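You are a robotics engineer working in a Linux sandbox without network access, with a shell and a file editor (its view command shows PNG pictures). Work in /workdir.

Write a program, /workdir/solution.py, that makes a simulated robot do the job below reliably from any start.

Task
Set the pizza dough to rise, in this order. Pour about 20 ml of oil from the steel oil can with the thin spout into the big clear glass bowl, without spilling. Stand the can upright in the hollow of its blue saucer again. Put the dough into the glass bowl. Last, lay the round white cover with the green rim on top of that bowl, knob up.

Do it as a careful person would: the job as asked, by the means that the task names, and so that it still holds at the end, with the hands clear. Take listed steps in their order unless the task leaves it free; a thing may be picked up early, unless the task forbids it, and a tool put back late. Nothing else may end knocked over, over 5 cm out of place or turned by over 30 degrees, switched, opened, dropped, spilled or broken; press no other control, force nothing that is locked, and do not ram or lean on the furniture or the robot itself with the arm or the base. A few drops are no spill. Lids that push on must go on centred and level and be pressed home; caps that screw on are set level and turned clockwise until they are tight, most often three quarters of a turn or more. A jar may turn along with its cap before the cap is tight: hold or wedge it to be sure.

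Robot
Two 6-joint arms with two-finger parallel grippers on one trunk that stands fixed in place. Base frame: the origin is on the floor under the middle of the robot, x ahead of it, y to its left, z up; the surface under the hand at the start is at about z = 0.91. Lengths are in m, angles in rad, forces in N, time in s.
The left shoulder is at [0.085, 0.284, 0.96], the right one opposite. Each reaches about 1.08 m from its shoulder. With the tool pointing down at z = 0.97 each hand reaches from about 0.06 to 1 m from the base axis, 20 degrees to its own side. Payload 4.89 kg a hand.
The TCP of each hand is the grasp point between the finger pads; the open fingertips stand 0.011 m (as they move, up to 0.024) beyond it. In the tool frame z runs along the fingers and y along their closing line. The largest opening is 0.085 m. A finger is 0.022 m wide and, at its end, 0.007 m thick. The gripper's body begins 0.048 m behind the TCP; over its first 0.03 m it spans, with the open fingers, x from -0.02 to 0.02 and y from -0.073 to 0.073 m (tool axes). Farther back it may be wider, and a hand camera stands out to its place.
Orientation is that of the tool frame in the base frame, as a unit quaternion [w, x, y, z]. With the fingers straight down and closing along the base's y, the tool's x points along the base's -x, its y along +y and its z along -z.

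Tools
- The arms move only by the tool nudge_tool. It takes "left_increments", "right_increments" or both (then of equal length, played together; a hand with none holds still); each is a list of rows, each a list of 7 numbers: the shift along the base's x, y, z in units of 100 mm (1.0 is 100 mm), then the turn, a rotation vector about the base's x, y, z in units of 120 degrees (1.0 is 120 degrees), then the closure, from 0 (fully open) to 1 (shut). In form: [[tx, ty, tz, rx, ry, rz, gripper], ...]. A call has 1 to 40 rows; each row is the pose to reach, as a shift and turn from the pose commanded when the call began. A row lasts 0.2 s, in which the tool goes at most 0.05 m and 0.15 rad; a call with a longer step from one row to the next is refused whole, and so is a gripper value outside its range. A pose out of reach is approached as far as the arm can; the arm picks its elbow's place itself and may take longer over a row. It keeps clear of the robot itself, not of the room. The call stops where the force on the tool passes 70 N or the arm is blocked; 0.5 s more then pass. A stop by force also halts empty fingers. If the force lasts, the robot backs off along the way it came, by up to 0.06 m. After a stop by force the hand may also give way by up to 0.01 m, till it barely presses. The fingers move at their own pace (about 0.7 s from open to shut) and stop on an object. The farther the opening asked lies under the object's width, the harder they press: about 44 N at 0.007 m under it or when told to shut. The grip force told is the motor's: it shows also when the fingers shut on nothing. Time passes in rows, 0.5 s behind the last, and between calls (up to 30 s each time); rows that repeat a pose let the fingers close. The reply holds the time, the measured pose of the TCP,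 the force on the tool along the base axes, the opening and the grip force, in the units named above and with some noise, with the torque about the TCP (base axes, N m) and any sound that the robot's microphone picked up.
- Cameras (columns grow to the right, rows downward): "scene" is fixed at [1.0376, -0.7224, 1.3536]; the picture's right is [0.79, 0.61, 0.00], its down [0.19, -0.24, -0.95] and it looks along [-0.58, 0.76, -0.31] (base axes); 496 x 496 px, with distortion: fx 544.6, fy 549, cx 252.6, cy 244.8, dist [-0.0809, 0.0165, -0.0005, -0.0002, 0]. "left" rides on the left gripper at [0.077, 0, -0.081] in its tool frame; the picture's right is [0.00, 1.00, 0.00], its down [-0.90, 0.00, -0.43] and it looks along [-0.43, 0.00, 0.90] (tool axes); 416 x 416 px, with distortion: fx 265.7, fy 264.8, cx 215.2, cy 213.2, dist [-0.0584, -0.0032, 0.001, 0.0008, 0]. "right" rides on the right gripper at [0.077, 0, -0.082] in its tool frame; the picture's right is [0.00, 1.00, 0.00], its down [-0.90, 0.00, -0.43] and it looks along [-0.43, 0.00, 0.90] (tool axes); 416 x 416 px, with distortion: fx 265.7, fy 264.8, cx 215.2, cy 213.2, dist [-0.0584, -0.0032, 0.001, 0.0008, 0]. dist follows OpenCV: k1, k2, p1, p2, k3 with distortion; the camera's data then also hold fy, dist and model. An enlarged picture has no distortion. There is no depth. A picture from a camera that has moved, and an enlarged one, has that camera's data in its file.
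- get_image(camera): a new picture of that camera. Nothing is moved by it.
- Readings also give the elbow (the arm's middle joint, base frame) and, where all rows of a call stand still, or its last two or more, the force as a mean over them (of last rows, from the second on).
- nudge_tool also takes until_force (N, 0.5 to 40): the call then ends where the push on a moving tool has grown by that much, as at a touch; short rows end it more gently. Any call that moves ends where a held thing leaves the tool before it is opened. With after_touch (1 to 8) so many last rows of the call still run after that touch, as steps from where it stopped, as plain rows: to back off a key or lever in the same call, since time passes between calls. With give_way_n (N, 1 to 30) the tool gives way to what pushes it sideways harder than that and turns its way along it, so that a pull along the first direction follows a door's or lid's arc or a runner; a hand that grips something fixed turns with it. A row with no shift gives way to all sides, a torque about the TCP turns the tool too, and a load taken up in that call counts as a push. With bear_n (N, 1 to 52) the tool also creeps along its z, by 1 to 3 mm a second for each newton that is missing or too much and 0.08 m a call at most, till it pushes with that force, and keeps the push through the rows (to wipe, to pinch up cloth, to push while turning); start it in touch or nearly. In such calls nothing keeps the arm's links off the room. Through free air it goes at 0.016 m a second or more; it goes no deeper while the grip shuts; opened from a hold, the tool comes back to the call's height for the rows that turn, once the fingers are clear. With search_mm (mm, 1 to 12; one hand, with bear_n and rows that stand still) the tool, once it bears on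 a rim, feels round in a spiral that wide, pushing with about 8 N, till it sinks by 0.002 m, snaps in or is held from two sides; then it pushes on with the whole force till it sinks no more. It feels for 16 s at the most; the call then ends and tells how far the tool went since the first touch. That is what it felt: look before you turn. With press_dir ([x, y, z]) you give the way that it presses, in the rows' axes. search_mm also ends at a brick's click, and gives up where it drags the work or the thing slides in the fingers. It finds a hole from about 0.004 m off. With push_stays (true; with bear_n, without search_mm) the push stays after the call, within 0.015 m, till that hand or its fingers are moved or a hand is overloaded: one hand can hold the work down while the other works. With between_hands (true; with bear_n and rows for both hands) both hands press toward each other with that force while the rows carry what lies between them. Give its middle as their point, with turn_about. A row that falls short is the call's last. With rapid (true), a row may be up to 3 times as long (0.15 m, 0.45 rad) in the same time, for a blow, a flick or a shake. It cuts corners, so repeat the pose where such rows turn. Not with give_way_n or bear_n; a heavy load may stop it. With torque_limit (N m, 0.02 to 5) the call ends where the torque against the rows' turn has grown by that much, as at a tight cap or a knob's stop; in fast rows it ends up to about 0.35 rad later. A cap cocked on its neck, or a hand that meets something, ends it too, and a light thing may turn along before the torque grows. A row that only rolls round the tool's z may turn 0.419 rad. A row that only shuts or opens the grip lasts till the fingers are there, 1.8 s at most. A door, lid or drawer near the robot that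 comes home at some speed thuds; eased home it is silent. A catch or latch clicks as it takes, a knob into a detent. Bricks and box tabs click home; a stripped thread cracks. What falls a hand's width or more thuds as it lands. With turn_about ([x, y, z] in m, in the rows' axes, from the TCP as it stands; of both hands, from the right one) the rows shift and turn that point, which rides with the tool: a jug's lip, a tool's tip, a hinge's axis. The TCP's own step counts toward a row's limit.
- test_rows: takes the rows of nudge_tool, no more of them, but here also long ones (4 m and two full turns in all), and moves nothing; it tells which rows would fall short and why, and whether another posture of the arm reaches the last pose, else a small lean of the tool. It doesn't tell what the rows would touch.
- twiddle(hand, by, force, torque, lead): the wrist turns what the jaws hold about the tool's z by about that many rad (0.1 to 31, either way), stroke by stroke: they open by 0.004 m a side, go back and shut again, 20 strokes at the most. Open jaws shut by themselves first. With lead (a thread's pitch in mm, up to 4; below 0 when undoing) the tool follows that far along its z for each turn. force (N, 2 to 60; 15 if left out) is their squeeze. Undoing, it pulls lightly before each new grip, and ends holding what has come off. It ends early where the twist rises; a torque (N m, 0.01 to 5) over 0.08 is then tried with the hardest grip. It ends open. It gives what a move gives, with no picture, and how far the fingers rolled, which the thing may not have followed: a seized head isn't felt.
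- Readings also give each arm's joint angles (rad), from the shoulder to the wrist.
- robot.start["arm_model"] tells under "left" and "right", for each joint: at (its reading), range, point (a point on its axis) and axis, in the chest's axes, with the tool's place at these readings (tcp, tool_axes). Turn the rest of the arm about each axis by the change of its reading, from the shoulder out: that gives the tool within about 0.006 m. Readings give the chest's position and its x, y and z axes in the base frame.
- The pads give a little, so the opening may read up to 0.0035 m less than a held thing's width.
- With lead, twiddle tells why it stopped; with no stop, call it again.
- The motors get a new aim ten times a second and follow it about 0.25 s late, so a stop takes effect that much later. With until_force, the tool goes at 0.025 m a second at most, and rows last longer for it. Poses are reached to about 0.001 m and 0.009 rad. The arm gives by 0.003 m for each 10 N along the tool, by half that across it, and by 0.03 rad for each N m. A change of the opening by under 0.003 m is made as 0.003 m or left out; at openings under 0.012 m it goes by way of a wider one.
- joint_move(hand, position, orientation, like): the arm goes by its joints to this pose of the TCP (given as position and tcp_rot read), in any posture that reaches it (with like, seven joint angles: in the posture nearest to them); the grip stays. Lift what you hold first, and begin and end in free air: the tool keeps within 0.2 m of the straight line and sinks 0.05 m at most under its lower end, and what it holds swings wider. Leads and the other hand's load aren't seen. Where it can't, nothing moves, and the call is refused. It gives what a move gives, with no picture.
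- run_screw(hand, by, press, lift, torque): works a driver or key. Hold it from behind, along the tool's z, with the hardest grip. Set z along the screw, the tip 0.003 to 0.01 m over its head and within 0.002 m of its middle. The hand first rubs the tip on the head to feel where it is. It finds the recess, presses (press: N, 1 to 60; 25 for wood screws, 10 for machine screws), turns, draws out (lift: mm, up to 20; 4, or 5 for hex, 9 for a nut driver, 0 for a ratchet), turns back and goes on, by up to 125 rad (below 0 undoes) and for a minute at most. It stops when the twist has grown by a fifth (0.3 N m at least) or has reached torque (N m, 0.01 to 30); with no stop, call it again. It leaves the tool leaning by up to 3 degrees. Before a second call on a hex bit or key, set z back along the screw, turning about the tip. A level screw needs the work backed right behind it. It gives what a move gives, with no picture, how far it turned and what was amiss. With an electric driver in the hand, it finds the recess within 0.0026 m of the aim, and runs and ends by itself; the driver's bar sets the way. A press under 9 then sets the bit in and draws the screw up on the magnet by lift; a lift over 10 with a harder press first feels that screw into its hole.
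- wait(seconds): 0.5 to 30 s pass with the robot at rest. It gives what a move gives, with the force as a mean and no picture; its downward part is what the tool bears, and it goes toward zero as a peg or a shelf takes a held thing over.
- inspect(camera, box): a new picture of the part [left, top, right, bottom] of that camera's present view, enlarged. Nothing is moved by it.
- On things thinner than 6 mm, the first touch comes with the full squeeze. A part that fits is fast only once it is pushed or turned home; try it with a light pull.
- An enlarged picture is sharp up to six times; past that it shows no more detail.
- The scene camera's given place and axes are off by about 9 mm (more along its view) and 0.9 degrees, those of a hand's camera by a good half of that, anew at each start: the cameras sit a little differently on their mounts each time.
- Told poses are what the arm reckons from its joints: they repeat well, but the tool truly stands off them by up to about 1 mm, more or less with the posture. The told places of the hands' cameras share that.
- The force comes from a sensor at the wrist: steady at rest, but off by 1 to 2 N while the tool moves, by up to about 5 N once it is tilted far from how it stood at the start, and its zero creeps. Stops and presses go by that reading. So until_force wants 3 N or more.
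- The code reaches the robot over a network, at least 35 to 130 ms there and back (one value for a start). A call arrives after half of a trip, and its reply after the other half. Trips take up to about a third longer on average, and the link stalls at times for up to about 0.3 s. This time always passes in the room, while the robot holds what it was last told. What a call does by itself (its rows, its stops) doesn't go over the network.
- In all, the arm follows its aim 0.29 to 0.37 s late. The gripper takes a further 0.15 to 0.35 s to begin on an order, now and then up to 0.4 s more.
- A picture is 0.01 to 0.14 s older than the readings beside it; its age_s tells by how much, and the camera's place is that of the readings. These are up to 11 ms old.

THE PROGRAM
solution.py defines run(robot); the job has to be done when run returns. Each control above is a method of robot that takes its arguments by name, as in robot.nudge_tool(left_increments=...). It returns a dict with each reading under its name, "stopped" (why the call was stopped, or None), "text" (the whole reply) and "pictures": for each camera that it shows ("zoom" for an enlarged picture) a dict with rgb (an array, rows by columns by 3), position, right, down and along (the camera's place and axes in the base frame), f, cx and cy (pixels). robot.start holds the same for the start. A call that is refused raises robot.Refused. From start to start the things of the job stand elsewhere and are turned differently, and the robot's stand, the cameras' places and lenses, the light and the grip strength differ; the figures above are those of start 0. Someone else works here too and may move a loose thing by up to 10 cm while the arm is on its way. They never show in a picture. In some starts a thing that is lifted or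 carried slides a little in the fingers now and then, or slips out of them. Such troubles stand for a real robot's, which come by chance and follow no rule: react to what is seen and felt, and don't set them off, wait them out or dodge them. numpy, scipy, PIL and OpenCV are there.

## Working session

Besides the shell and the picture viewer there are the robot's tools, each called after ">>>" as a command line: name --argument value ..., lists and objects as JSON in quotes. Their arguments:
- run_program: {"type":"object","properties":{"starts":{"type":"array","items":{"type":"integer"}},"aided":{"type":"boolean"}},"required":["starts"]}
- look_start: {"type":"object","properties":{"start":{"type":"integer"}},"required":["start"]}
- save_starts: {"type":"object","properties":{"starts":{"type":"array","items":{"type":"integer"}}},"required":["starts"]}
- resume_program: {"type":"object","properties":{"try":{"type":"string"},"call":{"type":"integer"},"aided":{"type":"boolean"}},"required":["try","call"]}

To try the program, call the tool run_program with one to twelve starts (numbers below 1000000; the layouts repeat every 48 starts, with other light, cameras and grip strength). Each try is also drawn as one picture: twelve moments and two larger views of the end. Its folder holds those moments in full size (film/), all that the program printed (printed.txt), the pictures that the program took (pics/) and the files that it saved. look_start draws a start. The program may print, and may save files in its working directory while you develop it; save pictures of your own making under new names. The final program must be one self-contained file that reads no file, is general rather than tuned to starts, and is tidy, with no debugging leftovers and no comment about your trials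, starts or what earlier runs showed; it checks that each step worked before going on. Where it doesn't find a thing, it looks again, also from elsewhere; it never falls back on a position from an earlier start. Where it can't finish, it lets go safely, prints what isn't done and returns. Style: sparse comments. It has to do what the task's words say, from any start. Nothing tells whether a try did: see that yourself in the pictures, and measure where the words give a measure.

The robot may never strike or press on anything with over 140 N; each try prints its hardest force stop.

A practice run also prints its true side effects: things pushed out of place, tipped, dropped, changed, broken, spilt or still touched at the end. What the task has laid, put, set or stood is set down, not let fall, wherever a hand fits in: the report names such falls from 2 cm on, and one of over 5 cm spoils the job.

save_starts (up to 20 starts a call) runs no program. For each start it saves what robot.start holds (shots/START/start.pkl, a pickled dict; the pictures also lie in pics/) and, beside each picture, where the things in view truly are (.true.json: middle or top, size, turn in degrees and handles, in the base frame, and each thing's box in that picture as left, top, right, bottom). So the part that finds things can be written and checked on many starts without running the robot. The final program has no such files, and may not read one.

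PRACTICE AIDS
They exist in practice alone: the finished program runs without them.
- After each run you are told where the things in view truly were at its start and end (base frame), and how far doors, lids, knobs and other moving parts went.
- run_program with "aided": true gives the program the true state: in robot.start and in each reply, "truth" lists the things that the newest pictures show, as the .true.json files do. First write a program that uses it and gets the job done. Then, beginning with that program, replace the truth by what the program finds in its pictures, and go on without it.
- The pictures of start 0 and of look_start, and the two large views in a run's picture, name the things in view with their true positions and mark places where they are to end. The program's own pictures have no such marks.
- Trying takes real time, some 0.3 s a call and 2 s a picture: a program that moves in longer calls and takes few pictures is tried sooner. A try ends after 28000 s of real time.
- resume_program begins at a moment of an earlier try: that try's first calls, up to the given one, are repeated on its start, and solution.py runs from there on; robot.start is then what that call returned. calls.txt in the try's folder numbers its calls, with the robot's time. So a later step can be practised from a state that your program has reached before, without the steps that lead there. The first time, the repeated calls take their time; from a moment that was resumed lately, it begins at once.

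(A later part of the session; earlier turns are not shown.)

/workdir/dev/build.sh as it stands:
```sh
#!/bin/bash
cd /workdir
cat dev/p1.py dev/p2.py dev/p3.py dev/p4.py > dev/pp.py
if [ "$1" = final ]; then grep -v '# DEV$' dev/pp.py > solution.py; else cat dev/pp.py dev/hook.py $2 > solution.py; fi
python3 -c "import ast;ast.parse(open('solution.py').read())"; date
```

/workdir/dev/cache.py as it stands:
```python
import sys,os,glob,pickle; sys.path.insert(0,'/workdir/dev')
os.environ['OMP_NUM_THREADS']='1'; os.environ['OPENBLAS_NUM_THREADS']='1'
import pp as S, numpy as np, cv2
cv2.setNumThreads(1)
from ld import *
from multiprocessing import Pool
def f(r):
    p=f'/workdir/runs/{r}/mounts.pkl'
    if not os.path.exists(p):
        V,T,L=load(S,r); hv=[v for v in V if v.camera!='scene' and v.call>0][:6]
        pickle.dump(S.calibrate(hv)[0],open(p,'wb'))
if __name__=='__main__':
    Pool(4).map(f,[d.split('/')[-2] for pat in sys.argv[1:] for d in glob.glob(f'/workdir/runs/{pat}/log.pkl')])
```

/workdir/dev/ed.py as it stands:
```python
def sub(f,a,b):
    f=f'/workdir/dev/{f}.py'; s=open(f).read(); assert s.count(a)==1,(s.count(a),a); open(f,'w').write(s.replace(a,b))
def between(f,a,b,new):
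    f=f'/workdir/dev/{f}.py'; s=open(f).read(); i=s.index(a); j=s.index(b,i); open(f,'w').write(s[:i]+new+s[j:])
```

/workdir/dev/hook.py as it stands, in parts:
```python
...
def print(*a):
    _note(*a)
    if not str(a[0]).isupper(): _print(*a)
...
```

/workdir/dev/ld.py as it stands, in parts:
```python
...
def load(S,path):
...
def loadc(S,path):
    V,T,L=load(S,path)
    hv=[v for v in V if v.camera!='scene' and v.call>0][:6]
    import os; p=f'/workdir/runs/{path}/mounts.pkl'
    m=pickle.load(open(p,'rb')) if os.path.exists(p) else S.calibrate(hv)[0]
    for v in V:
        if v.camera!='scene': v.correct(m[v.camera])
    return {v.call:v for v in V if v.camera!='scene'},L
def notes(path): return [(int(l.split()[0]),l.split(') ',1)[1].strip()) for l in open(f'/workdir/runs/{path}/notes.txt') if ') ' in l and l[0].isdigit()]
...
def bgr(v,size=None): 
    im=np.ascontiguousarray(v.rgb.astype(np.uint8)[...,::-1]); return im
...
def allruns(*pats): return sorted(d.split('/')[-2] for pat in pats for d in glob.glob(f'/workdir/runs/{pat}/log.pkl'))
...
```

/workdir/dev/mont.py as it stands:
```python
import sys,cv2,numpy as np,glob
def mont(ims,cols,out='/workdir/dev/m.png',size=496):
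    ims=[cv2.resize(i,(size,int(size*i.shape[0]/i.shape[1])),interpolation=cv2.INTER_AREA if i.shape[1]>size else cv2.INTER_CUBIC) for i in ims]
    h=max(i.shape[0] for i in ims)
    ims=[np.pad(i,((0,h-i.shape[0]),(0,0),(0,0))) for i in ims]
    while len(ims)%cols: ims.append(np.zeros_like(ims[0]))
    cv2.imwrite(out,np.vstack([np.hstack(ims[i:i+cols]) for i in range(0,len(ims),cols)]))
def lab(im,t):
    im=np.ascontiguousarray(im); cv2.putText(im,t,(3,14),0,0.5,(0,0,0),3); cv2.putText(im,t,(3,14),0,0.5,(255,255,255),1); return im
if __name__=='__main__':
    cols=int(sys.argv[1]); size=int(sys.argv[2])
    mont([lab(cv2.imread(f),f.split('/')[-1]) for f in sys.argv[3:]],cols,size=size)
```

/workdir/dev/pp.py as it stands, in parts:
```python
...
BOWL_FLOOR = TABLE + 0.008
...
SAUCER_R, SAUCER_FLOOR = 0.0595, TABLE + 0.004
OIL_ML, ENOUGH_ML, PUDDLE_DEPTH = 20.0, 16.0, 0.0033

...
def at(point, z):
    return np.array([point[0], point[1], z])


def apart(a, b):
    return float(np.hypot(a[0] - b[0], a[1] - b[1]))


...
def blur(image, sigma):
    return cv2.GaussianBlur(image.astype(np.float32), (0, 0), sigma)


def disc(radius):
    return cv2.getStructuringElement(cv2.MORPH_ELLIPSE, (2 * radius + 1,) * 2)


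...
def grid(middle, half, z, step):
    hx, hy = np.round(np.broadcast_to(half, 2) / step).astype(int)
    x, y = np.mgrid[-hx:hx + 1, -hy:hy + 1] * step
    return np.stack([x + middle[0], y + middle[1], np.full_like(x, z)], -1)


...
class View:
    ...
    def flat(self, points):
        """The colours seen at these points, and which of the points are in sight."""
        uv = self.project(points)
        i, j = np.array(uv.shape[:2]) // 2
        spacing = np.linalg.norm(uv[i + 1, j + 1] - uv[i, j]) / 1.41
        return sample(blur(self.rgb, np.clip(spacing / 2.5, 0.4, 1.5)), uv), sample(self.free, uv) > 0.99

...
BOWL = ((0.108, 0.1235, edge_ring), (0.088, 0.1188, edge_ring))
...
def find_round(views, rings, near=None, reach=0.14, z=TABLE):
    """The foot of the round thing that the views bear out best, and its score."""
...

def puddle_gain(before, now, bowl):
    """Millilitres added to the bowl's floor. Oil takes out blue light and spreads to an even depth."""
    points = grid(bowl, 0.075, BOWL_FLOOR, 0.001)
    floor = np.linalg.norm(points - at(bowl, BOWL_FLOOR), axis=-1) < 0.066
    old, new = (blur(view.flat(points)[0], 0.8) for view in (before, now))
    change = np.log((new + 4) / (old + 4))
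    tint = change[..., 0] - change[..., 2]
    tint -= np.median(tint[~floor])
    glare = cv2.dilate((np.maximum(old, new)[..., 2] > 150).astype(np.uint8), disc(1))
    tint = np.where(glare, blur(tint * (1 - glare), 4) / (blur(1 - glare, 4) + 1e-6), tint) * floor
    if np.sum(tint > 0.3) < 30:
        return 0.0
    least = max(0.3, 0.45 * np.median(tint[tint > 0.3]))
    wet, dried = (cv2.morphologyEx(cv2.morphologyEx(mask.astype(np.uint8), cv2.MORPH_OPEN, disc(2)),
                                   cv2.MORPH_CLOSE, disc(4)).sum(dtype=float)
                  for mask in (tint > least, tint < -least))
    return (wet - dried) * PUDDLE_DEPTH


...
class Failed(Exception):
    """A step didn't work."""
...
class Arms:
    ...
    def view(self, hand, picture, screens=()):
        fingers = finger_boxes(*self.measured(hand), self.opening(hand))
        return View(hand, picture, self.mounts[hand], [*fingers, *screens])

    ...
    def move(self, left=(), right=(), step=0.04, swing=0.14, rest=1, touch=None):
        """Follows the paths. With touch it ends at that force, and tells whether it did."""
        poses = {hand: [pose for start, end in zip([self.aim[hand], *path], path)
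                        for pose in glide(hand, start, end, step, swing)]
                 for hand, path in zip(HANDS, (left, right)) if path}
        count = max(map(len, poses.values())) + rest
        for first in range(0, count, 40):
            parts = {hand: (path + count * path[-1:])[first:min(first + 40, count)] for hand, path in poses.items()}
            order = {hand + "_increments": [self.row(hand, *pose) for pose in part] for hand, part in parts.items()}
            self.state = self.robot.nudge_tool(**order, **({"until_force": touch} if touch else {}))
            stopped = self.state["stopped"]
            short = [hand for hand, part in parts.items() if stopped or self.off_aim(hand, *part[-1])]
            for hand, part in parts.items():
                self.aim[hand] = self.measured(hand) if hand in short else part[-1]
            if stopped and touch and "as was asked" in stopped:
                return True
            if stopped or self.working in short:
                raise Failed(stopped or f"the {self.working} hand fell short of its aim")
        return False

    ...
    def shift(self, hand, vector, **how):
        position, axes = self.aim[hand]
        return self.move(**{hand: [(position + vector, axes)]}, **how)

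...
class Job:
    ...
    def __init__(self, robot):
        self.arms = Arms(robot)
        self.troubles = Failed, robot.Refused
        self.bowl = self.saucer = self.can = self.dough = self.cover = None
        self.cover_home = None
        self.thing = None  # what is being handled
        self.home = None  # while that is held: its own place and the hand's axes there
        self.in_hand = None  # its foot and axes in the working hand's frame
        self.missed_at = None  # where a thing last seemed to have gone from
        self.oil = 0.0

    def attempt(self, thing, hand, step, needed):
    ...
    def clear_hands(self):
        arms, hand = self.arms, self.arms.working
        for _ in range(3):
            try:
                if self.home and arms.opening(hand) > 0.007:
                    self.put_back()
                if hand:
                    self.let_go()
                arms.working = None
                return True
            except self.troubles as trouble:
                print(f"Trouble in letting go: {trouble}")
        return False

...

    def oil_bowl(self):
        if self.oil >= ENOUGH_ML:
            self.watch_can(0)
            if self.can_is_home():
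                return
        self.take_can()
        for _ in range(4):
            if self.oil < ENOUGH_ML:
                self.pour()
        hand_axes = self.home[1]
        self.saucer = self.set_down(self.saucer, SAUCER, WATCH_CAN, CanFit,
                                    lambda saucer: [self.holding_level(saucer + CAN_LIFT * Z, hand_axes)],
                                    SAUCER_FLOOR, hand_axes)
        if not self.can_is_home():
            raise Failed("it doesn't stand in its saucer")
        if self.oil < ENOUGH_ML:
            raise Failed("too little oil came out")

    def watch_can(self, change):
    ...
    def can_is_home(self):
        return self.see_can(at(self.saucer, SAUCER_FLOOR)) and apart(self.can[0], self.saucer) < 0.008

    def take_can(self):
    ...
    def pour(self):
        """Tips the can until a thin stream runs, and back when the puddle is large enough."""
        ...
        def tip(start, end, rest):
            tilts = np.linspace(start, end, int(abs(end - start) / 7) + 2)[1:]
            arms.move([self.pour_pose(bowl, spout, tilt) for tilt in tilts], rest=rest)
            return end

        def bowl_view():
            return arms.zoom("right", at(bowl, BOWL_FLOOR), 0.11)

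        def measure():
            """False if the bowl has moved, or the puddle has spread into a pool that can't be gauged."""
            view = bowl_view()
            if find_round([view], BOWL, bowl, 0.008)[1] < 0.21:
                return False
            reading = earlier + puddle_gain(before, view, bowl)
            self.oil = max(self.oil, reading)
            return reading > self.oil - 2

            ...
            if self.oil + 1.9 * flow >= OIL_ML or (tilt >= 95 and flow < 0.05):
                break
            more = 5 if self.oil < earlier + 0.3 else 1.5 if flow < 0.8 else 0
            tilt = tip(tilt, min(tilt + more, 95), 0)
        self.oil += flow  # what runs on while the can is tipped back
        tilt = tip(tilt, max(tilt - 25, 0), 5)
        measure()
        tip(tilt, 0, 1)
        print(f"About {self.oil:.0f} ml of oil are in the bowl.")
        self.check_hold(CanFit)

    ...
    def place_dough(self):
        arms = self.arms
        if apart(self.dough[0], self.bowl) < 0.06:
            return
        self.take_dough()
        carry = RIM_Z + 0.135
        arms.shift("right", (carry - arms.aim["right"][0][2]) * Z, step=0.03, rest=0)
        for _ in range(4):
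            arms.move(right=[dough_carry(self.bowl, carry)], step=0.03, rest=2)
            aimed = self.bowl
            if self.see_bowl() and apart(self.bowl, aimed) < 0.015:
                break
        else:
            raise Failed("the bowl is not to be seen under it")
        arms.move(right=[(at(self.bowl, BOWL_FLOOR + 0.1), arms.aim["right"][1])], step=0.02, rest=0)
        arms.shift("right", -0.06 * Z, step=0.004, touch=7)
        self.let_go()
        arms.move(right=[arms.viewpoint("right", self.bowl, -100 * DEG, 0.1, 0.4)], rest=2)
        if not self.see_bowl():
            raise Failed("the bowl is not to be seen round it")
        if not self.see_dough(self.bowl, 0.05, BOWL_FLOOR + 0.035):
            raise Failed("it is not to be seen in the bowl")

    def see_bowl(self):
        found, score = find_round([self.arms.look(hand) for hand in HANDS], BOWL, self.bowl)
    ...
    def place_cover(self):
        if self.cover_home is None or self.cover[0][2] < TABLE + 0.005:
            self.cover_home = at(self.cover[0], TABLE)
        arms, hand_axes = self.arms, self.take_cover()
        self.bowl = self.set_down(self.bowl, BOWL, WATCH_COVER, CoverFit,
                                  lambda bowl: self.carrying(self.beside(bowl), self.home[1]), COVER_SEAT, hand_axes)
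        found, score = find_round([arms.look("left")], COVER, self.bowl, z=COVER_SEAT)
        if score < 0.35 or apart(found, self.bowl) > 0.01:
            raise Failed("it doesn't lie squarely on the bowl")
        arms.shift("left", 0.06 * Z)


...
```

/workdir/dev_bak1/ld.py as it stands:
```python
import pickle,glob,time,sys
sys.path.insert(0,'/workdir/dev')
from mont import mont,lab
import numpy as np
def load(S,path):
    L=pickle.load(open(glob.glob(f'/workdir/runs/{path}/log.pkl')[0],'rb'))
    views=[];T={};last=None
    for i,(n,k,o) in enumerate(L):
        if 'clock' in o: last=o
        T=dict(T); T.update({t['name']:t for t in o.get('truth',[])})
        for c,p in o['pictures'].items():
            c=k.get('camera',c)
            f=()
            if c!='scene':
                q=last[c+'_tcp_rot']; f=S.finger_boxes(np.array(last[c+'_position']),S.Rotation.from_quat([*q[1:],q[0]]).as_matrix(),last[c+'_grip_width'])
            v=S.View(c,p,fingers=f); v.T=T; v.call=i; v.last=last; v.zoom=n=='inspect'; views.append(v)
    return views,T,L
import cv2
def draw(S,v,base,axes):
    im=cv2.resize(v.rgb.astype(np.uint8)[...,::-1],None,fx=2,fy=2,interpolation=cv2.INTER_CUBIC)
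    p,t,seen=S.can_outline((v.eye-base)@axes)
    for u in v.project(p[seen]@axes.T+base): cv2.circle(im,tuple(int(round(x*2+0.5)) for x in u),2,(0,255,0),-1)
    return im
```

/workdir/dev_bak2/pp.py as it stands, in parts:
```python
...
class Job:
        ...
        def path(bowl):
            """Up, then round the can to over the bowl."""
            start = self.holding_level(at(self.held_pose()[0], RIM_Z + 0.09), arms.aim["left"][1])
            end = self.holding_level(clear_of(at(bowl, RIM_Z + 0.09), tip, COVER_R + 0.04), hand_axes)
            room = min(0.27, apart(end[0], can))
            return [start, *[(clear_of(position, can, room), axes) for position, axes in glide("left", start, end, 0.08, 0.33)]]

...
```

```bash
cd /workdir; grep -E "POUR|About|BOWL" runs/015_start154/notes.txt | cut -c1-70 | head -64 | tail -44 | paste - - ; ls -la runs/015_start154/log.pkl; ls runs/015_start154/pics | sed -n 20,40p | tr '\n' ' '
```

```text
44 50.1 (129) POUR 55 0.000 0.000 None	46 51.4 (136) find_round BOWL [0.548, 0.035, 0.91] 0.323
46 51.4 (136) POUR 60 0.000 0.000 None	48 52.6 (146) find_round BOWL [0.548, 0.035, 0.91] 0.322
50 55.5 (159) find_round BOWL [0.549, 0.034, 0.91] 0.322	51 58.2 (165) About 2 ml of oil are in the bowl.
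55 61.2 (179) find_round BOWL [0.548, 0.033, 0.91] 0.355	56 61.2 (181) find_round BOWL [0.548, 0.034, 0.91] 0.380
61 65.0 (196) find_round BOWL [0.548, 0.035, 0.91] 0.323	61 65.0 (196) POUR 15 2.000 0.000 None
63 66.4 (200) find_round BOWL [0.548, 0.035, 0.91] 0.323	63 66.4 (200) POUR 20 2.000 0.000 None
65 67.7 (204) find_round BOWL [0.548, 0.035, 0.91] 0.322	65 67.7 (204) POUR 25 2.000 0.000 None
67 68.9 (208) find_round BOWL [0.548, 0.035, 0.91] 0.323	67 68.9 (208) POUR 30 2.000 0.000 None
69 70.2 (213) find_round BOWL [0.548, 0.035, 0.91] 0.322	69 70.2 (213) POUR 35 2.000 0.000 None
71 71.4 (217) find_round BOWL [0.548, 0.035, 0.91] 0.323	71 71.4 (217) POUR 40 2.000 0.000 None
73 72.7 (221) find_round BOWL [0.548, 0.035, 0.91] 0.324	73 72.7 (221) POUR 45 2.000 0.000 None
75 73.9 (225) find_round BOWL [0.549, 0.034, 0.91] 0.323	75 73.9 (225) POUR 50 2.000 0.000 None
77 75.2 (229) find_round BOWL [0.548, 0.035, 0.91] 0.322	77 75.2 (229) POUR 55 2.000 0.000 None
79 76.4 (234) find_round BOWL [0.548, 0.035, 0.91] 0.323	79 76.4 (234) POUR 60 2.000 0.000 None
81 77.7 (240) find_round BOWL [0.548, 0.035, 0.91] 0.323	83 80.5 (250) find_round BOWL [0.548, 0.035, 0.91] 0.323
84 83.0 (254) About 2 ml of oil are in the bowl.	88 86.0 (266) find_round BOWL [0.548, 0.033, 0.91] 0.358
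89 86.0 (268) find_round BOWL [0.548, 0.034, 0.91] 0.383	94 89.9 (282) find_round BOWL [0.548, 0.035, 0.91] 0.322
94 89.9 (282) POUR 15 2.000 0.000 None	96 91.3 (286) find_round BOWL [0.548, 0.035, 0.91] 0.323
96 91.3 (286) POUR 20 2.000 0.000 None	98 92.6 (290) find_round BOWL [0.548, 0.035, 0.91] 0.323
98 92.6 (290) POUR 25 2.000 0.000 None	100 93.8 (293) find_round BOWL [0.548, 0.035, 0.91] 0.323
100 93.8 (293) POUR 30 2.000 0.000 None	102 95.1 (298) find_round BOWL [0.548, 0.035, 0.91] 0.323
102 95.1 (298) POUR 35 2.000 0.000 None	104 96.4 (302) find_round BOWL [0.548, 0.035, 0.91] 0.322
-rw-r--r-- 1 agent agent 459445594 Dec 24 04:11 runs/015_start154/log.pkl
012_left.png 014_left.json 014_left.png 017_left.json 017_left.png 018_zoom.json 018_zoom.png 023_left.json 023_left.png 024_zoom.json 024_zoom.png 027_right.json 027_right.png 028_zoom.json 028_zoom.png 029_left.json 029_left.png 030_zoom.json 030_zoom.png 032_zoom.json 032_zoom.png 
```

```bash
cd /workdir; python3 - <<'E'
import sys,pickle; sys.path.insert(0,'/workdir/dev')
L=pickle.load(open('runs/015_start154/log.pkl','rb')); pickle.dump(L[:160],open('runs/015_start154/log.pkl','wb')); del L
import pp as S, numpy as np
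from ld import *
V,L=loadc(S,'015_start154'); b=V[27]; bowl=S.at(b.T['glass mixing bowl']['centre'],0.91)
print([(k,round(S.puddle_gain(b,V[k],bowl),1)) for k in range(28,52,2)])
def tint(a,c):
    pts=S.grid(bowl,0.075,S.BOWL_FLOOR,0.001); o,n=(S.blur(v.flat(pts)[0],0.8) for v in (a,c)); ch=np.log((n+4)/(o+4)); t=ch[...,0]-ch[...,2]
    return cv2.applyColorMap(np.clip(128+t*160,0,255).astype(np.uint8),cv2.COLORMAP_JET)
mont([lab(bgr(V[k]),str(k)) for k in (27,48,50,60,81)]+[tint(b,V[46]),tint(b,V[48]),tint(b,V[50]),tint(b,V[60]),tint(V[60],V[81])],5,size=300)
E
```

```text
[(28, 0.0), (30, 0.0), (32, 0.0), (34, np.float64(-0.7)), (36, np.float64(-1.3)), (38, 0.0), (40, 0.0), (42, 0.0), (44, 0.0), (46, 0.0), (48, np.float64(-3.1)), (50, np.float64(2.0))]
```

View /workdir/dev/m.png

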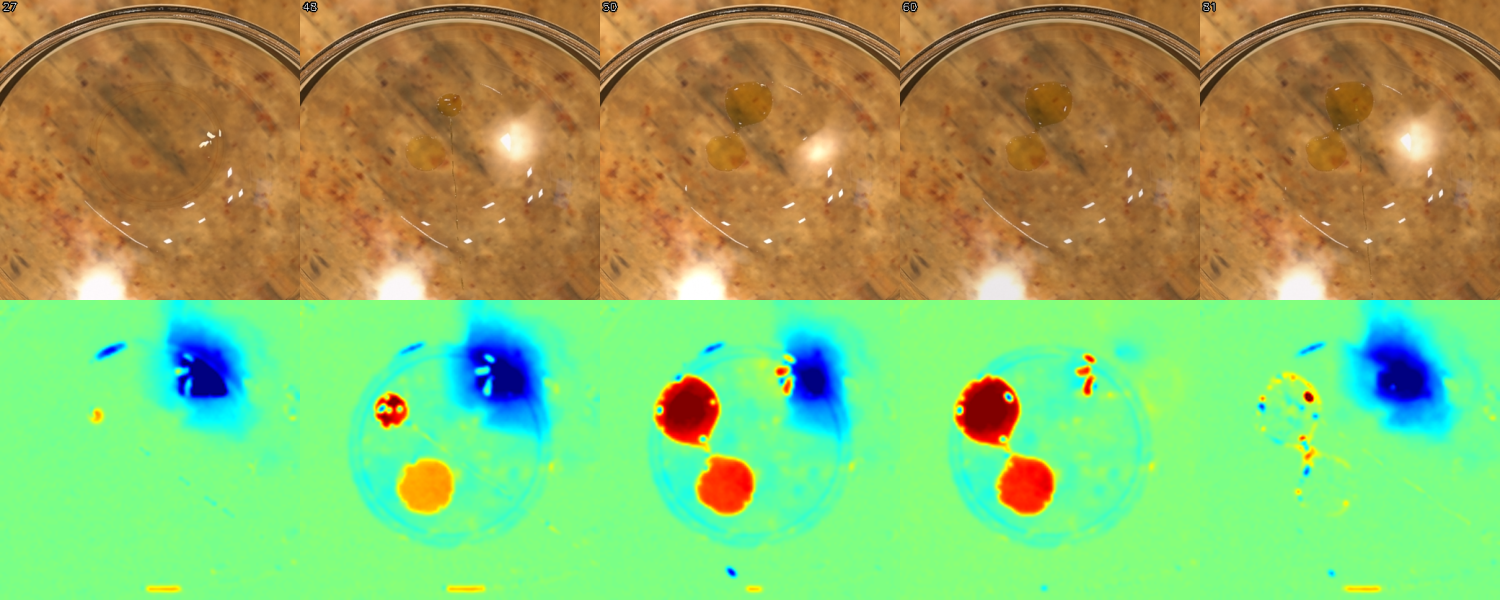

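```bash
cd /workdir; python3 dev/cache.py '015_*'; cat > dev/mkp.py <<'E'
import sys,pickle; sys.path.insert(0,'/workdir/dev')
import pp as S, numpy as np
from ld import *
out={}
for r in allruns(*sys.argv[1:]):
    V,L=loadc(S,r); N=notes(r); ab=[c for c,t in N if t.startswith('About')]
    if not ab: continue
    P=[(c,t.split()) for c,t in N if t.startswith('POUR') and c<ab[0]]
    b=V[P[0][0]-1]; bowl=S.at(b.T['glass mixing bowl']['centre'],0.91); pts=S.grid(bowl,0.075,S.BOWL_FLOOR,0.001)
    cs=[P[0][0]-1]+[c for c in range(P[0][0],ab[0],2)]
    out[r]=[(c,V[c].last['clock'],V[c].T['steel oil can']['tilt'],V[c].flat(pts)[0].astype(np.float16)) for c in cs]
pickle.dump(out,open('dev/P.pkl','wb')); print(len(out))
E
python3 dev/mkp.py '01[01345]_*'
cat > dev/g1.py <<'E'
import sys,pickle; sys.path.insert(0,'/workdir/dev')
import pp as S, numpy as np
from ld import *
P=pickle.load(open('dev/P.pkl','rb'))
def pre(x): return S.blur(x.astype(np.float32),0.8)
def tint(o,n): ch=np.log((n+4)/(o+4)); return ch[...,0]-ch[...,2]
def resid(o,n,g):
    o,n=(o/255)**g,(n/255)**g
    s=np.clip((n[...,0]-n[...,1]+0.02)/np.maximum(o[...,0]-o[...,1]+0.02,0.02),0.3,2)
    pred=np.maximum(n[...,1]-s*(o[...,1]-o[...,2]),1e-4)**(1/g)*255
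    return np.log((pred+4)/(n[...,2]**(1/g)*255+4))
jet=lambda t:cv2.applyColorMap(np.clip(128+t*160,0,255).astype(np.uint8),cv2.COLORMAP_JET)
im=lambda x:np.ascontiguousarray(x.astype(np.uint8)[...,::-1])
if __name__=='__main__':
    yy,xx=np.mgrid[-75:76,-75:76]; fl=np.hypot(xx,yy)<60
    sc={r:((pre(F[-2][3])-pre(F[0][3]))[...,1][fl]) for r,F in P.items()}
    up=sorted(sc,key=lambda r:-(sc[r]>30).sum())[:5]; dn=sorted(sc,key=lambda r:-(sc[r]<-40).sum())[:2]
    ims=[]
    for r in up+dn:
        o,n=pre(P[r][0][3]),pre(P[r][-2][3]); ims+=[lab(im(o),r),im(n),jet(tint(o,n)),jet(resid(o,n,1)),jet(resid(o,n,1.4)),jet(resid(o,n,2.2))]
    ims=[ims[i*6+j] for j in range(6) for i in range(7)]
    mont(ims,7,size=190)
E
python3 dev/g1.py
```

```text
50
```

View /workdir/dev/m.png

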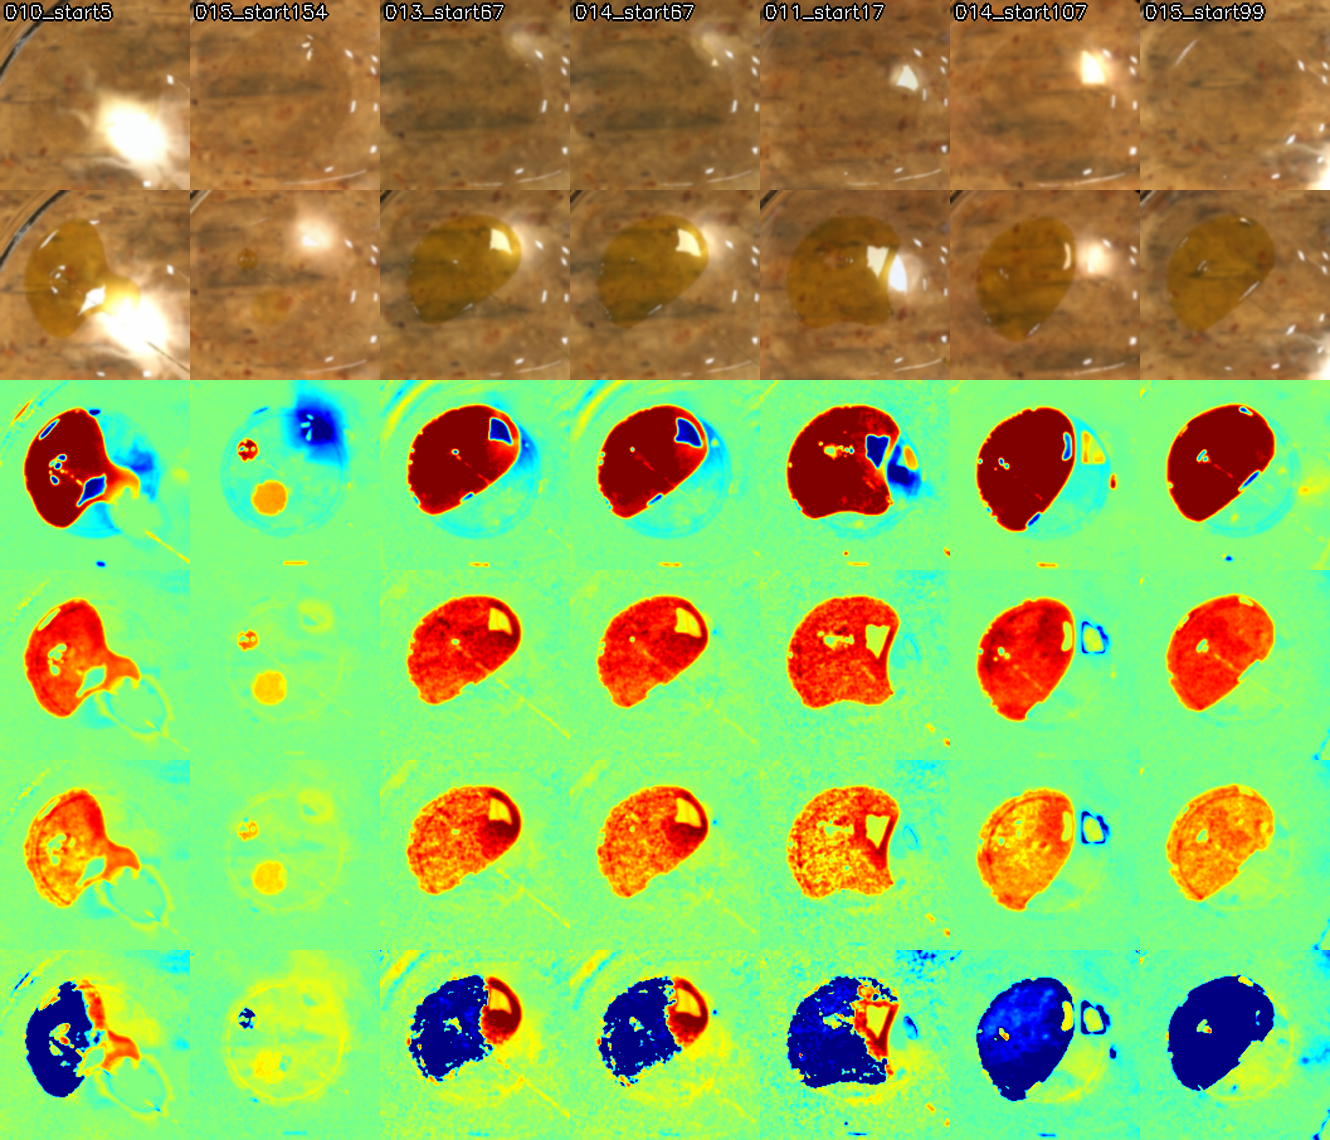

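```bash
cd /workdir; cp dev/pp.py dev/ppold.py; python3 - <<'E'
f='/workdir/dev/p2.py'; s=open(f).read(); s=s[:s.index('def puddle_gain')]+'''def yellowed_area(old, new, floor):
    """How many cells of the floor have lost more blue light than shade or white glare would explain."""
    (r0, g0, b0), (r, g, b) = np.moveaxis(old, -1, 0), np.moveaxis(new, -1, 0)
    shade = np.clip((r - g + 5) / np.maximum(r0 - g0 + 5, 5), 0.3, 2)
    loss = blur(np.log((np.maximum(g - shade * (g0 - b0), 0) + 4) / (b + 4)), 0.8)
    loss -= np.median(loss[~floor])
    clear = cv2.erode((np.maximum(b0, b) < 150).astype(np.uint8), disc(1))
    loss = np.where(clear, loss, blur(loss * clear, 4) / (blur(clear, 4) + 1e-6)) * floor
    if np.sum(loss > 0.16) < 30:
        return 0.0
    wet = (loss > max(0.16, 0.47 * np.median(loss[loss > 0.16]))).astype(np.uint8)
    return float(cv2.morphologyEx(cv2.morphologyEx(wet, cv2.MORPH_OPEN, disc(3)), cv2.MORPH_CLOSE, disc(4)).sum())


def puddle_gain(before, now, bowl):
    """Millilitres added to the bowl's floor, where oil spreads to an even depth."""
    points = grid(bowl, 0.075, BOWL_FLOOR, 0.001)
    floor = np.linalg.norm(points - at(bowl, BOWL_FLOOR), axis=-1) < 0.066
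    old, new = (blur(view.flat(points)[0], 0.8) for view in (before, now))
    return (yellowed_area(old, new, floor) - yellowed_area(new, old, floor)) * PUDDLE_DEPTH
'''
open(f,'w').write(s)
E
dev/build.sh; cat > dev/g2.py <<'E'
import sys,pickle; sys.path.insert(0,'/workdir/dev')
import pp as S, ppold as O, numpy as np
P=pickle.load(open('dev/P.pkl','rb'))
class F:
    def __init__(s,x): s.x=x.astype(np.float32)
    def flat(s,p): return s.x,None
b=np.zeros(3); D=[]; lo=[]
for r,Fs in P.items():
    n=np.array([S.puddle_gain(F(Fs[0][3]),F(f[3]),b) for f in Fs[1:]]); o=np.array([O.puddle_gain(F(Fs[0][3]),F(f[3]),b) for f in Fs[1:]])
    D.append((n-o)[-4:-1]); lo.append((n[:7].min(),n[:7].max()))
    if np.abs(n-o).max()>1.3 or np.abs(n[:7]).max()>0.3: print(r,'\n  new',n[3:].round(1).tolist(),'\n  old',o[3:].round(1).tolist())
print(np.mean(D),np.std(D),np.min(lo),np.max(lo))
E
python3 dev/g2.py
```

```text
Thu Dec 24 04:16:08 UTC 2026
010_start10 
  new [0.0, 0.0, 0.0, 0.0, 0.0, 0.0, 1.7, 2.7, 6.6, 10.0, 13.0, 16.6, 21.0, 31.8] 
  old [-0.0, -1.0, -1.7, -2.5, 0.0, 0.0, -3.6, -2.9, 1.8, 6.3, 9.9, 13.9, 18.1, 19.9]
010_start2 
  new [0.0, 0.0, 0.0, 0.0, 0.0, 0.0, 0.0, 0.0, 2.4, 4.6, 7.3, 11.6, 15.8, 20.6, 24.9] 
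  old [0.0, 0.0, 0.0, 0.0, 0.0, 0.0, 0.0, 0.0, -1.9, 0.2, 3.9, 9.0, 13.7, 17.9, 23.0]
010_start5 
  new [0.0, 0.0, 0.0, 0.0, 0.0, 0.0, 0.0, 2.6, 5.5, 7.4, 11.3, 17.2, 20.5] 
  old [0.0, 0.0, 0.0, 0.0, 0.0, 0.0, -0.1, 0.0, 3.1, 5.8, 10.3, 16.1, 20.0]
010_start7 
  new [0.0, 0.0, 0.0, 0.0, 0.0, 0.0, 0.0, 1.9, 4.1, 6.5, 9.5, 12.4, 15.1, 17.0, 21.2] 
  old [0.0, 0.0, 0.0, 0.0, 0.0, 0.0, 0.0, -0.9, 2.6, 4.7, 7.7, 11.4, 13.9, 15.8, 20.2]
011_start13 
  new [0.0, 0.0, 0.0, 0.0, 0.0, 0.0, 1.6, 2.8, 4.8, 7.7, 10.2, 12.2, 14.7, 16.9, 20.5] 
  old [0.0, 0.0, 0.0, 0.0, 0.0, 0.0, 0.8, 2.0, 2.9, 7.7, 10.2, 12.3, 14.8, 17.2, 20.7]
011_start15 
  new [0.0, 0.0, 0.0, 0.0, 0.0, 0.0, 0.0, 1.9, 3.6, 5.6, 8.0, 10.8, 12.6, 14.6, 16.7, 19.2] 
  old [0.0, 0.0, 0.0, 0.0, 0.0, 0.0, 0.0, 1.5, 3.2, 3.9, 7.9, 10.9, 12.8, 14.8, 16.8, 19.4]
011_start16 
  new [0.0, 0.0, 0.0, 0.0, 0.0, 0.0, 0.0, 2.0, 4.5, 7.2, 10.7, 13.1, 17.2, 19.8, 22.8] 
  old [0.0, 0.0, 0.0, 0.0, 0.0, 0.0, 0.0, -1.5, 2.4, 5.5, 9.6, 12.2, 15.3, 19.4, 22.3]
011_start17 
  new [0.0, 0.0, 0.0, 0.0, 0.0, 0.0, 0.0, 0.0, 2.3, 4.1, 6.9, 10.9, 14.2, 18.2, 21.4, 24.4] 
  old [0.0, 0.0, 0.0, 0.0, 0.0, 0.0, 0.0, 0.0, -3.5, -2.0, 1.9, 7.2, 10.9, 15.5, 18.2, 21.8]
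013_start48 
  new [0.0, 0.0, 0.0, 0.0, 0.0, 0.0, 1.5, 2.9, 4.4, 6.1, 7.7, 11.2, 14.3, 16.4, 18.7] 
  old [0.0, 0.0, 0.0, 0.0, 0.0, 0.0, 0.7, 2.0, 3.0, 4.8, 7.1, 10.9, 14.0, 16.2, 18.8]
013_start50 
  new [0.0, 0.0, 0.0, 0.0, 0.0, 0.0, 0.0, 2.1, 3.9, 5.8, 8.1, 11.3, 14.2, 15.9, 19.9] 
  old [0.0, 0.0, 0.0, 0.0, 0.0, 0.0, 0.0, 1.2, 2.7, 3.8, 7.9, 11.0, 14.0, 15.9, 20.0]
013_start54 
  new [0.0, 0.0, 0.0, 0.0, 0.0, 0.0, 0.0, 1.7, 3.4, 5.8, 9.8, 13.0, 15.8, 18.6, 21.9] 
  old [0.0, 0.0, 0.0, 0.0, 0.0, 0.0, 0.0, -0.4, 1.3, 3.1, 8.7, 12.7, 15.2, 17.7, 21.6]
013_start55 
  new [0.0, 0.0, 0.0, 0.0, 0.0, 0.0, 0.0, 1.8, 3.3, 7.2, 10.2, 12.6, 15.3, 18.6, 28.1] 
  old [0.0, 0.0, 0.0, 0.0, 0.0, 0.0, 0.0, 0.0, 1.4, 5.8, 9.0, 12.1, 14.9, 18.1, 13.2]
013_start63 
  new [0.0, 0.0, 0.0, 0.0, 0.0, 0.0, 0.0, 2.0, 3.6, 5.4, 7.2, 9.2, 12.1, 14.9, 16.8, 19.2] 
  old [0.0, 0.0, 0.0, 0.0, 0.0, 0.0, 0.0, 1.5, 3.1, 3.9, 5.8, 8.0, 12.0, 15.0, 16.9, 19.3]
013_start64 
  new [0.0, 0.0, 0.0, 0.0, 0.0, 0.0, 0.0, 3.5, 6.9, 9.2, 11.3, 14.0, 16.6, 19.0, 21.6] 
  old [0.0, 0.0, 0.0, 0.0, 0.0, 0.0, 0.0, 0.5, 4.4, 7.0, 10.0, 12.4, 14.7, 16.9, 21.1]
013_start67 
  new [0.0, 0.0, 0.0, 0.0, 0.0, 0.0, 0.0, 2.6, 5.0, 8.7, 11.6, 14.7, 17.8, 21.6] 
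  old [0.0, 0.0, 0.0, 0.0, 0.0, 0.0, 0.0, -1.6, 1.5, 5.8, 10.0, 12.9, 16.6, 21.1]
014_start100 
  new [0.0, 0.0, 0.0, 0.0, 0.0, 0.0, 0.0, 2.4, 4.7, 6.1, 10.1, 12.8, 14.8, 16.9, 19.7] 
  old [0.0, 0.0, 0.0, 0.0, 0.0, 0.0, 0.0, 1.6, 2.9, 5.1, 10.1, 12.9, 14.9, 17.0, 19.9]
014_start101 
  new [0.0, 0.0, 0.0, 0.0, 0.0, 0.0, 0.0, 0.0, 2.6, 6.9, 8.8, 9.9, 14.8, 18.5, 21.6] 
  old [0.0, 0.0, 0.0, 0.0, 0.0, 0.0, 0.0, 0.0, 1.9, 4.6, 6.3, 9.8, 15.0, 18.7, 22.2]
014_start106 
  new [0.0, 0.0, 0.0, 0.0, 0.0, 0.0, 0.0, 2.0, 3.4, 8.0, 11.6, 15.1, 18.9, 23.6] 
  old [0.0, 0.0, 0.0, 0.0, 0.0, 0.0, 0.0, -3.7, -2.5, 2.7, 7.3, 11.8, 16.0, 21.8]
014_start107 
  new [0.0, 0.0, 0.0, 0.0, 0.0, 0.0, 0.0, 1.9, 2.9, 5.0, 6.6, 8.5, 10.3, 12.2, 13.8, 15.6, 17.3, 4.9] 
  old [0.0, 0.0, 0.0, 0.0, 0.0, 0.0, 0.0, 1.8, 2.8, 5.0, 6.7, 8.5, 10.4, 12.3, 14.0, 15.7, 17.4, 0.0]
014_start67 
  new [0.0, 0.0, 0.0, 0.0, 0.0, 0.0, 0.1, 3.5, 6.7, 9.9, 12.3, 14.8, 17.5, 20.5] 
  old [0.0, 0.0, 0.0, 0.0, 0.0, 0.0, 0.0, 1.0, 4.1, 8.2, 11.0, 13.3, 15.8, 20.3]
014_start98 
  new [0.6, 0.8, 0.6, 0.4, 0.5, 0.6, 1.9, 3.2, 6.0, 10.1, 16.1, 19.9, 28.5] 
  old [0.0, 0.0, 0.0, 0.0, 0.0, 0.0, -1.1, 0.1, 2.7, 8.1, 14.4, 18.5, 17.3]
015_start103 
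  new [0.0, 0.0, 0.0, 0.0, 0.0, 0.0, 0.0, 2.9, 6.1, 8.4, 10.9, 13.5, 16.7, 3.8] 
  old [0.0, 0.0, 0.0, 0.0, 0.0, 0.0, 0.0, 1.1, 5.7, 7.8, 11.0, 13.8, 16.5, 0.0]
015_start154 
  new [0.0, 0.0, 0.0, 0.0, 0.0, 0.0, 0.0, 2.3, 4.8] 
  old [-0.7, -1.3, 0.0, 0.0, 0.0, 0.0, 0.0, -3.1, 2.0]
015_start99 
  new [0.0, 0.0, 0.0, 0.0, 0.0, 0.0, 0.0, 2.3, 4.7, 8.2, 10.3, 12.7, 15.0, 17.3, 24.8] 
  old [0.0, 0.0, 0.0, 0.0, 0.0, 0.0, 0.0, 1.8, 4.2, 8.4, 10.4, 12.8, 15.2, 17.5, 14.0]
0.468468 1.0297760470005117 0.0 0.759
```

```bash
cd /workdir; python3 - <<'E'
import sys; sys.path.insert(0,'dev')
from ed import *
sub('p1','20.0, 16.0, 0.0033','20.0, 16.0, 0.0032')
between('p4','        def measure():','        print(f"About','''        self.pours_left -= 1
        tilt = tip(0, 15, 1)
        before, history, flow = bowl_view(), [], 0.0
        for _ in range(80):
            view = bowl_view()
            if find_round([view], BOWL, bowl, 0.008)[1] < 0.21:
                break
            reading, clock = earlier + puddle_gain(before, view, bowl), arms.state["clock"]
            pooled = reading < self.oil - 6  # once the puddle spreads into a pool, it can't be gauged
            self.oil = max(self.oil, reading)
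            history = history[-3:] + [(clock, self.oil)]
            flow = min((self.oil - history[0][1]) / max(clock - history[0][0], 0.5), 3.2)
            print("POUR", tilt, round(self.oil, 1), round(flow, 2), arms.state.get("left_mean force"))  # DEV
            if self.oil + 1.8 * flow >= OIL_ML or pooled or (tilt >= 95 and flow < 0.05):
                self.pours_left = 0
                break
            more = 5 if self.oil < earlier + 1 else 1.5 if flow < 0.8 else 0
            tilt = tip(tilt, min(tilt + more, 95), 0)
        self.oil += 1.2 * flow  # what runs on while the can is tipped back
        tilt = tip(tilt, max(tilt - 25, 0), 8)
        tip(tilt, 0, 1)
''')
between('p4','    def oil_bowl','        hand_axes = self.home[1]','''    def oil_bowl(self):
        if not self.pours_left:
            self.watch_can(0)
            if self.can_is_home():
                return self.oil >= ENOUGH_ML
        self.take_can()
        while self.pours_left and self.oil < ENOUGH_ML:
            self.pour()
        self.pours_left = 0
''')
sub('p4','''        if self.oil < ENOUGH_ML:
            raise Failed("too little oil came out")
''','''        return self.oil >= ENOUGH_ML
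''')
sub('p4','        self.oil = 0.0\n','        self.oil, self.pours_left = 0.0, 4\n')
sub('p4','''                step()
                return True
''','''                return step()
''')
sub('p4','''        if apart(self.dough[0], self.bowl) < 0.06:
            return
''','''        if apart(self.dough[0], self.bowl) < 0.06:
            return True
''')
sub('p4','''            raise Failed("it is not to be seen in the bowl")
''','''            raise Failed("it is not to be seen in the bowl")
        return True
''')
sub('p4','''        arms.shift("left", 0.06 * Z)
''','''        arms.working = None
        arms.shift("left", 0.06 * Z)
        return True
''')
E
dev/build.sh; grep -A9 "bowl at dough" runs/015_start99/notes.txt; grep -B4 -A1 "has moved" runs/015_start10[238]/notes.txt | cut -d/ -f3- ; python3 - <<'E'
import sys,pickle; sys.path.insert(0,'/workdir/dev')
import pp as S, numpy as np
from ld import *
V,L=loadc(S,'015_start99'); N=notes('015_start99'); c=[c for c,t in N if 'under it' in t][0]
ims=[lab(bgr(V[k]),f'{k} {V[k].camera}') for k in (c-10,c-9,c-1,c)]
V,L=loadc(S,'015_start112'); ks=[k for k in V if k>22]
print(V[ks[-1]].T['steel oil can'])
ims+=[lab(bgr(V[k]),f'{k} {V[k].camera}') for k in (ks[0],ks[1],ks[9])]+[cv2.imread(sorted(glob.glob('runs/015_start112/film/*'))[1])]
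mont(ims,4,size=380)
E
```

```text
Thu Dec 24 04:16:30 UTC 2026
90 94.6 (304) FAULT bowl at dough
92 98.6 (310) find_dough [0.5684, -0.2696, 0.935] 1.569
95 102.5 (315) find_dough [0.5675, -0.2672, 0.935] 1.582
97 104.3 (322) find_dough [0.567, -0.2658, 0.935] 1.583
101 114.3 (367) DOUGH 0.019 -8.570
105 119.5 (392) find_round BOWL [0.74, -0.003, 0.91] 0.169
108 121.3 (401) find_round BOWL [0.74, -0.002, 0.91] 0.167
111 123.1 (411) find_round BOWL [0.74, -0.003, 0.91] 0.168
114 125.0 (420) find_round BOWL [0.74, -0.003, 0.91] 0.171
114 125.0 (420) Trouble with the dough: the bowl is not to be seen under it
notes.txt-110 149.1 (423) find_round COVER [0.413, 0.403, 1.02] 0.162
notes.txt-110 149.1 (423) find_dough [0.5221, -0.2639, 0.935] 1.569
notes.txt-112 157.0 (433) find_dough [0.5224, -0.2626, 0.935] 1.570
notes.txt-115 160.5 (438) find_dough [0.5182, -0.2814, 0.935] 1.893
notes.txt:115 160.5 (438) Trouble with the dough: it has moved
notes.txt-126 176.5 (467) find_round BOWL [0.478, 0.0, 0.91] 0.302
--
notes.txt-104 127.7 (387) find_dough [0.5655, -0.3174, 0.935] 1.601
notes.txt-106 136.5 (397) find_dough [0.566, -0.319, 0.935] 1.587
notes.txt-109 139.9 (402) find_dough [0.5661, -0.3168, 0.935] 1.594
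notes.txt-111 141.9 (407) find_dough [0.569, -0.3599, 0.935] 1.286
notes.txt:111 141.9 (407) Trouble with the dough: it has moved
notes.txt-122 158.1 (434) find_round BOWL [0.42, -0.07, 0.91] 0.298
--
notes.txt-140 152.5 (463) find_dough [0.5164, -0.2541, 0.935] 1.563
notes.txt-142 161.0 (473) find_dough [0.5164, -0.2545, 0.935] 1.570
notes.txt-145 164.4 (479) find_dough [0.5168, -0.2509, 0.935] 1.564
notes.txt-147 166.3 (484) find_dough [0.5229, -0.2721, 0.935] 1.330
notes.txt:147 166.3 (484) Trouble with the dough: it has moved
notes.txt-158 182.2 (520) find_round BOWL [0.735, -0.023, 0.91] 0.270
{'name': 'steel oil can', 'centre': [0.736, 0.373, 1.0], 'size': [0.151, 0.104, 0.169], 'yaw': -121.0, 'tilt': 11, 'foot_top_z': [0.901, 1.1]}
```

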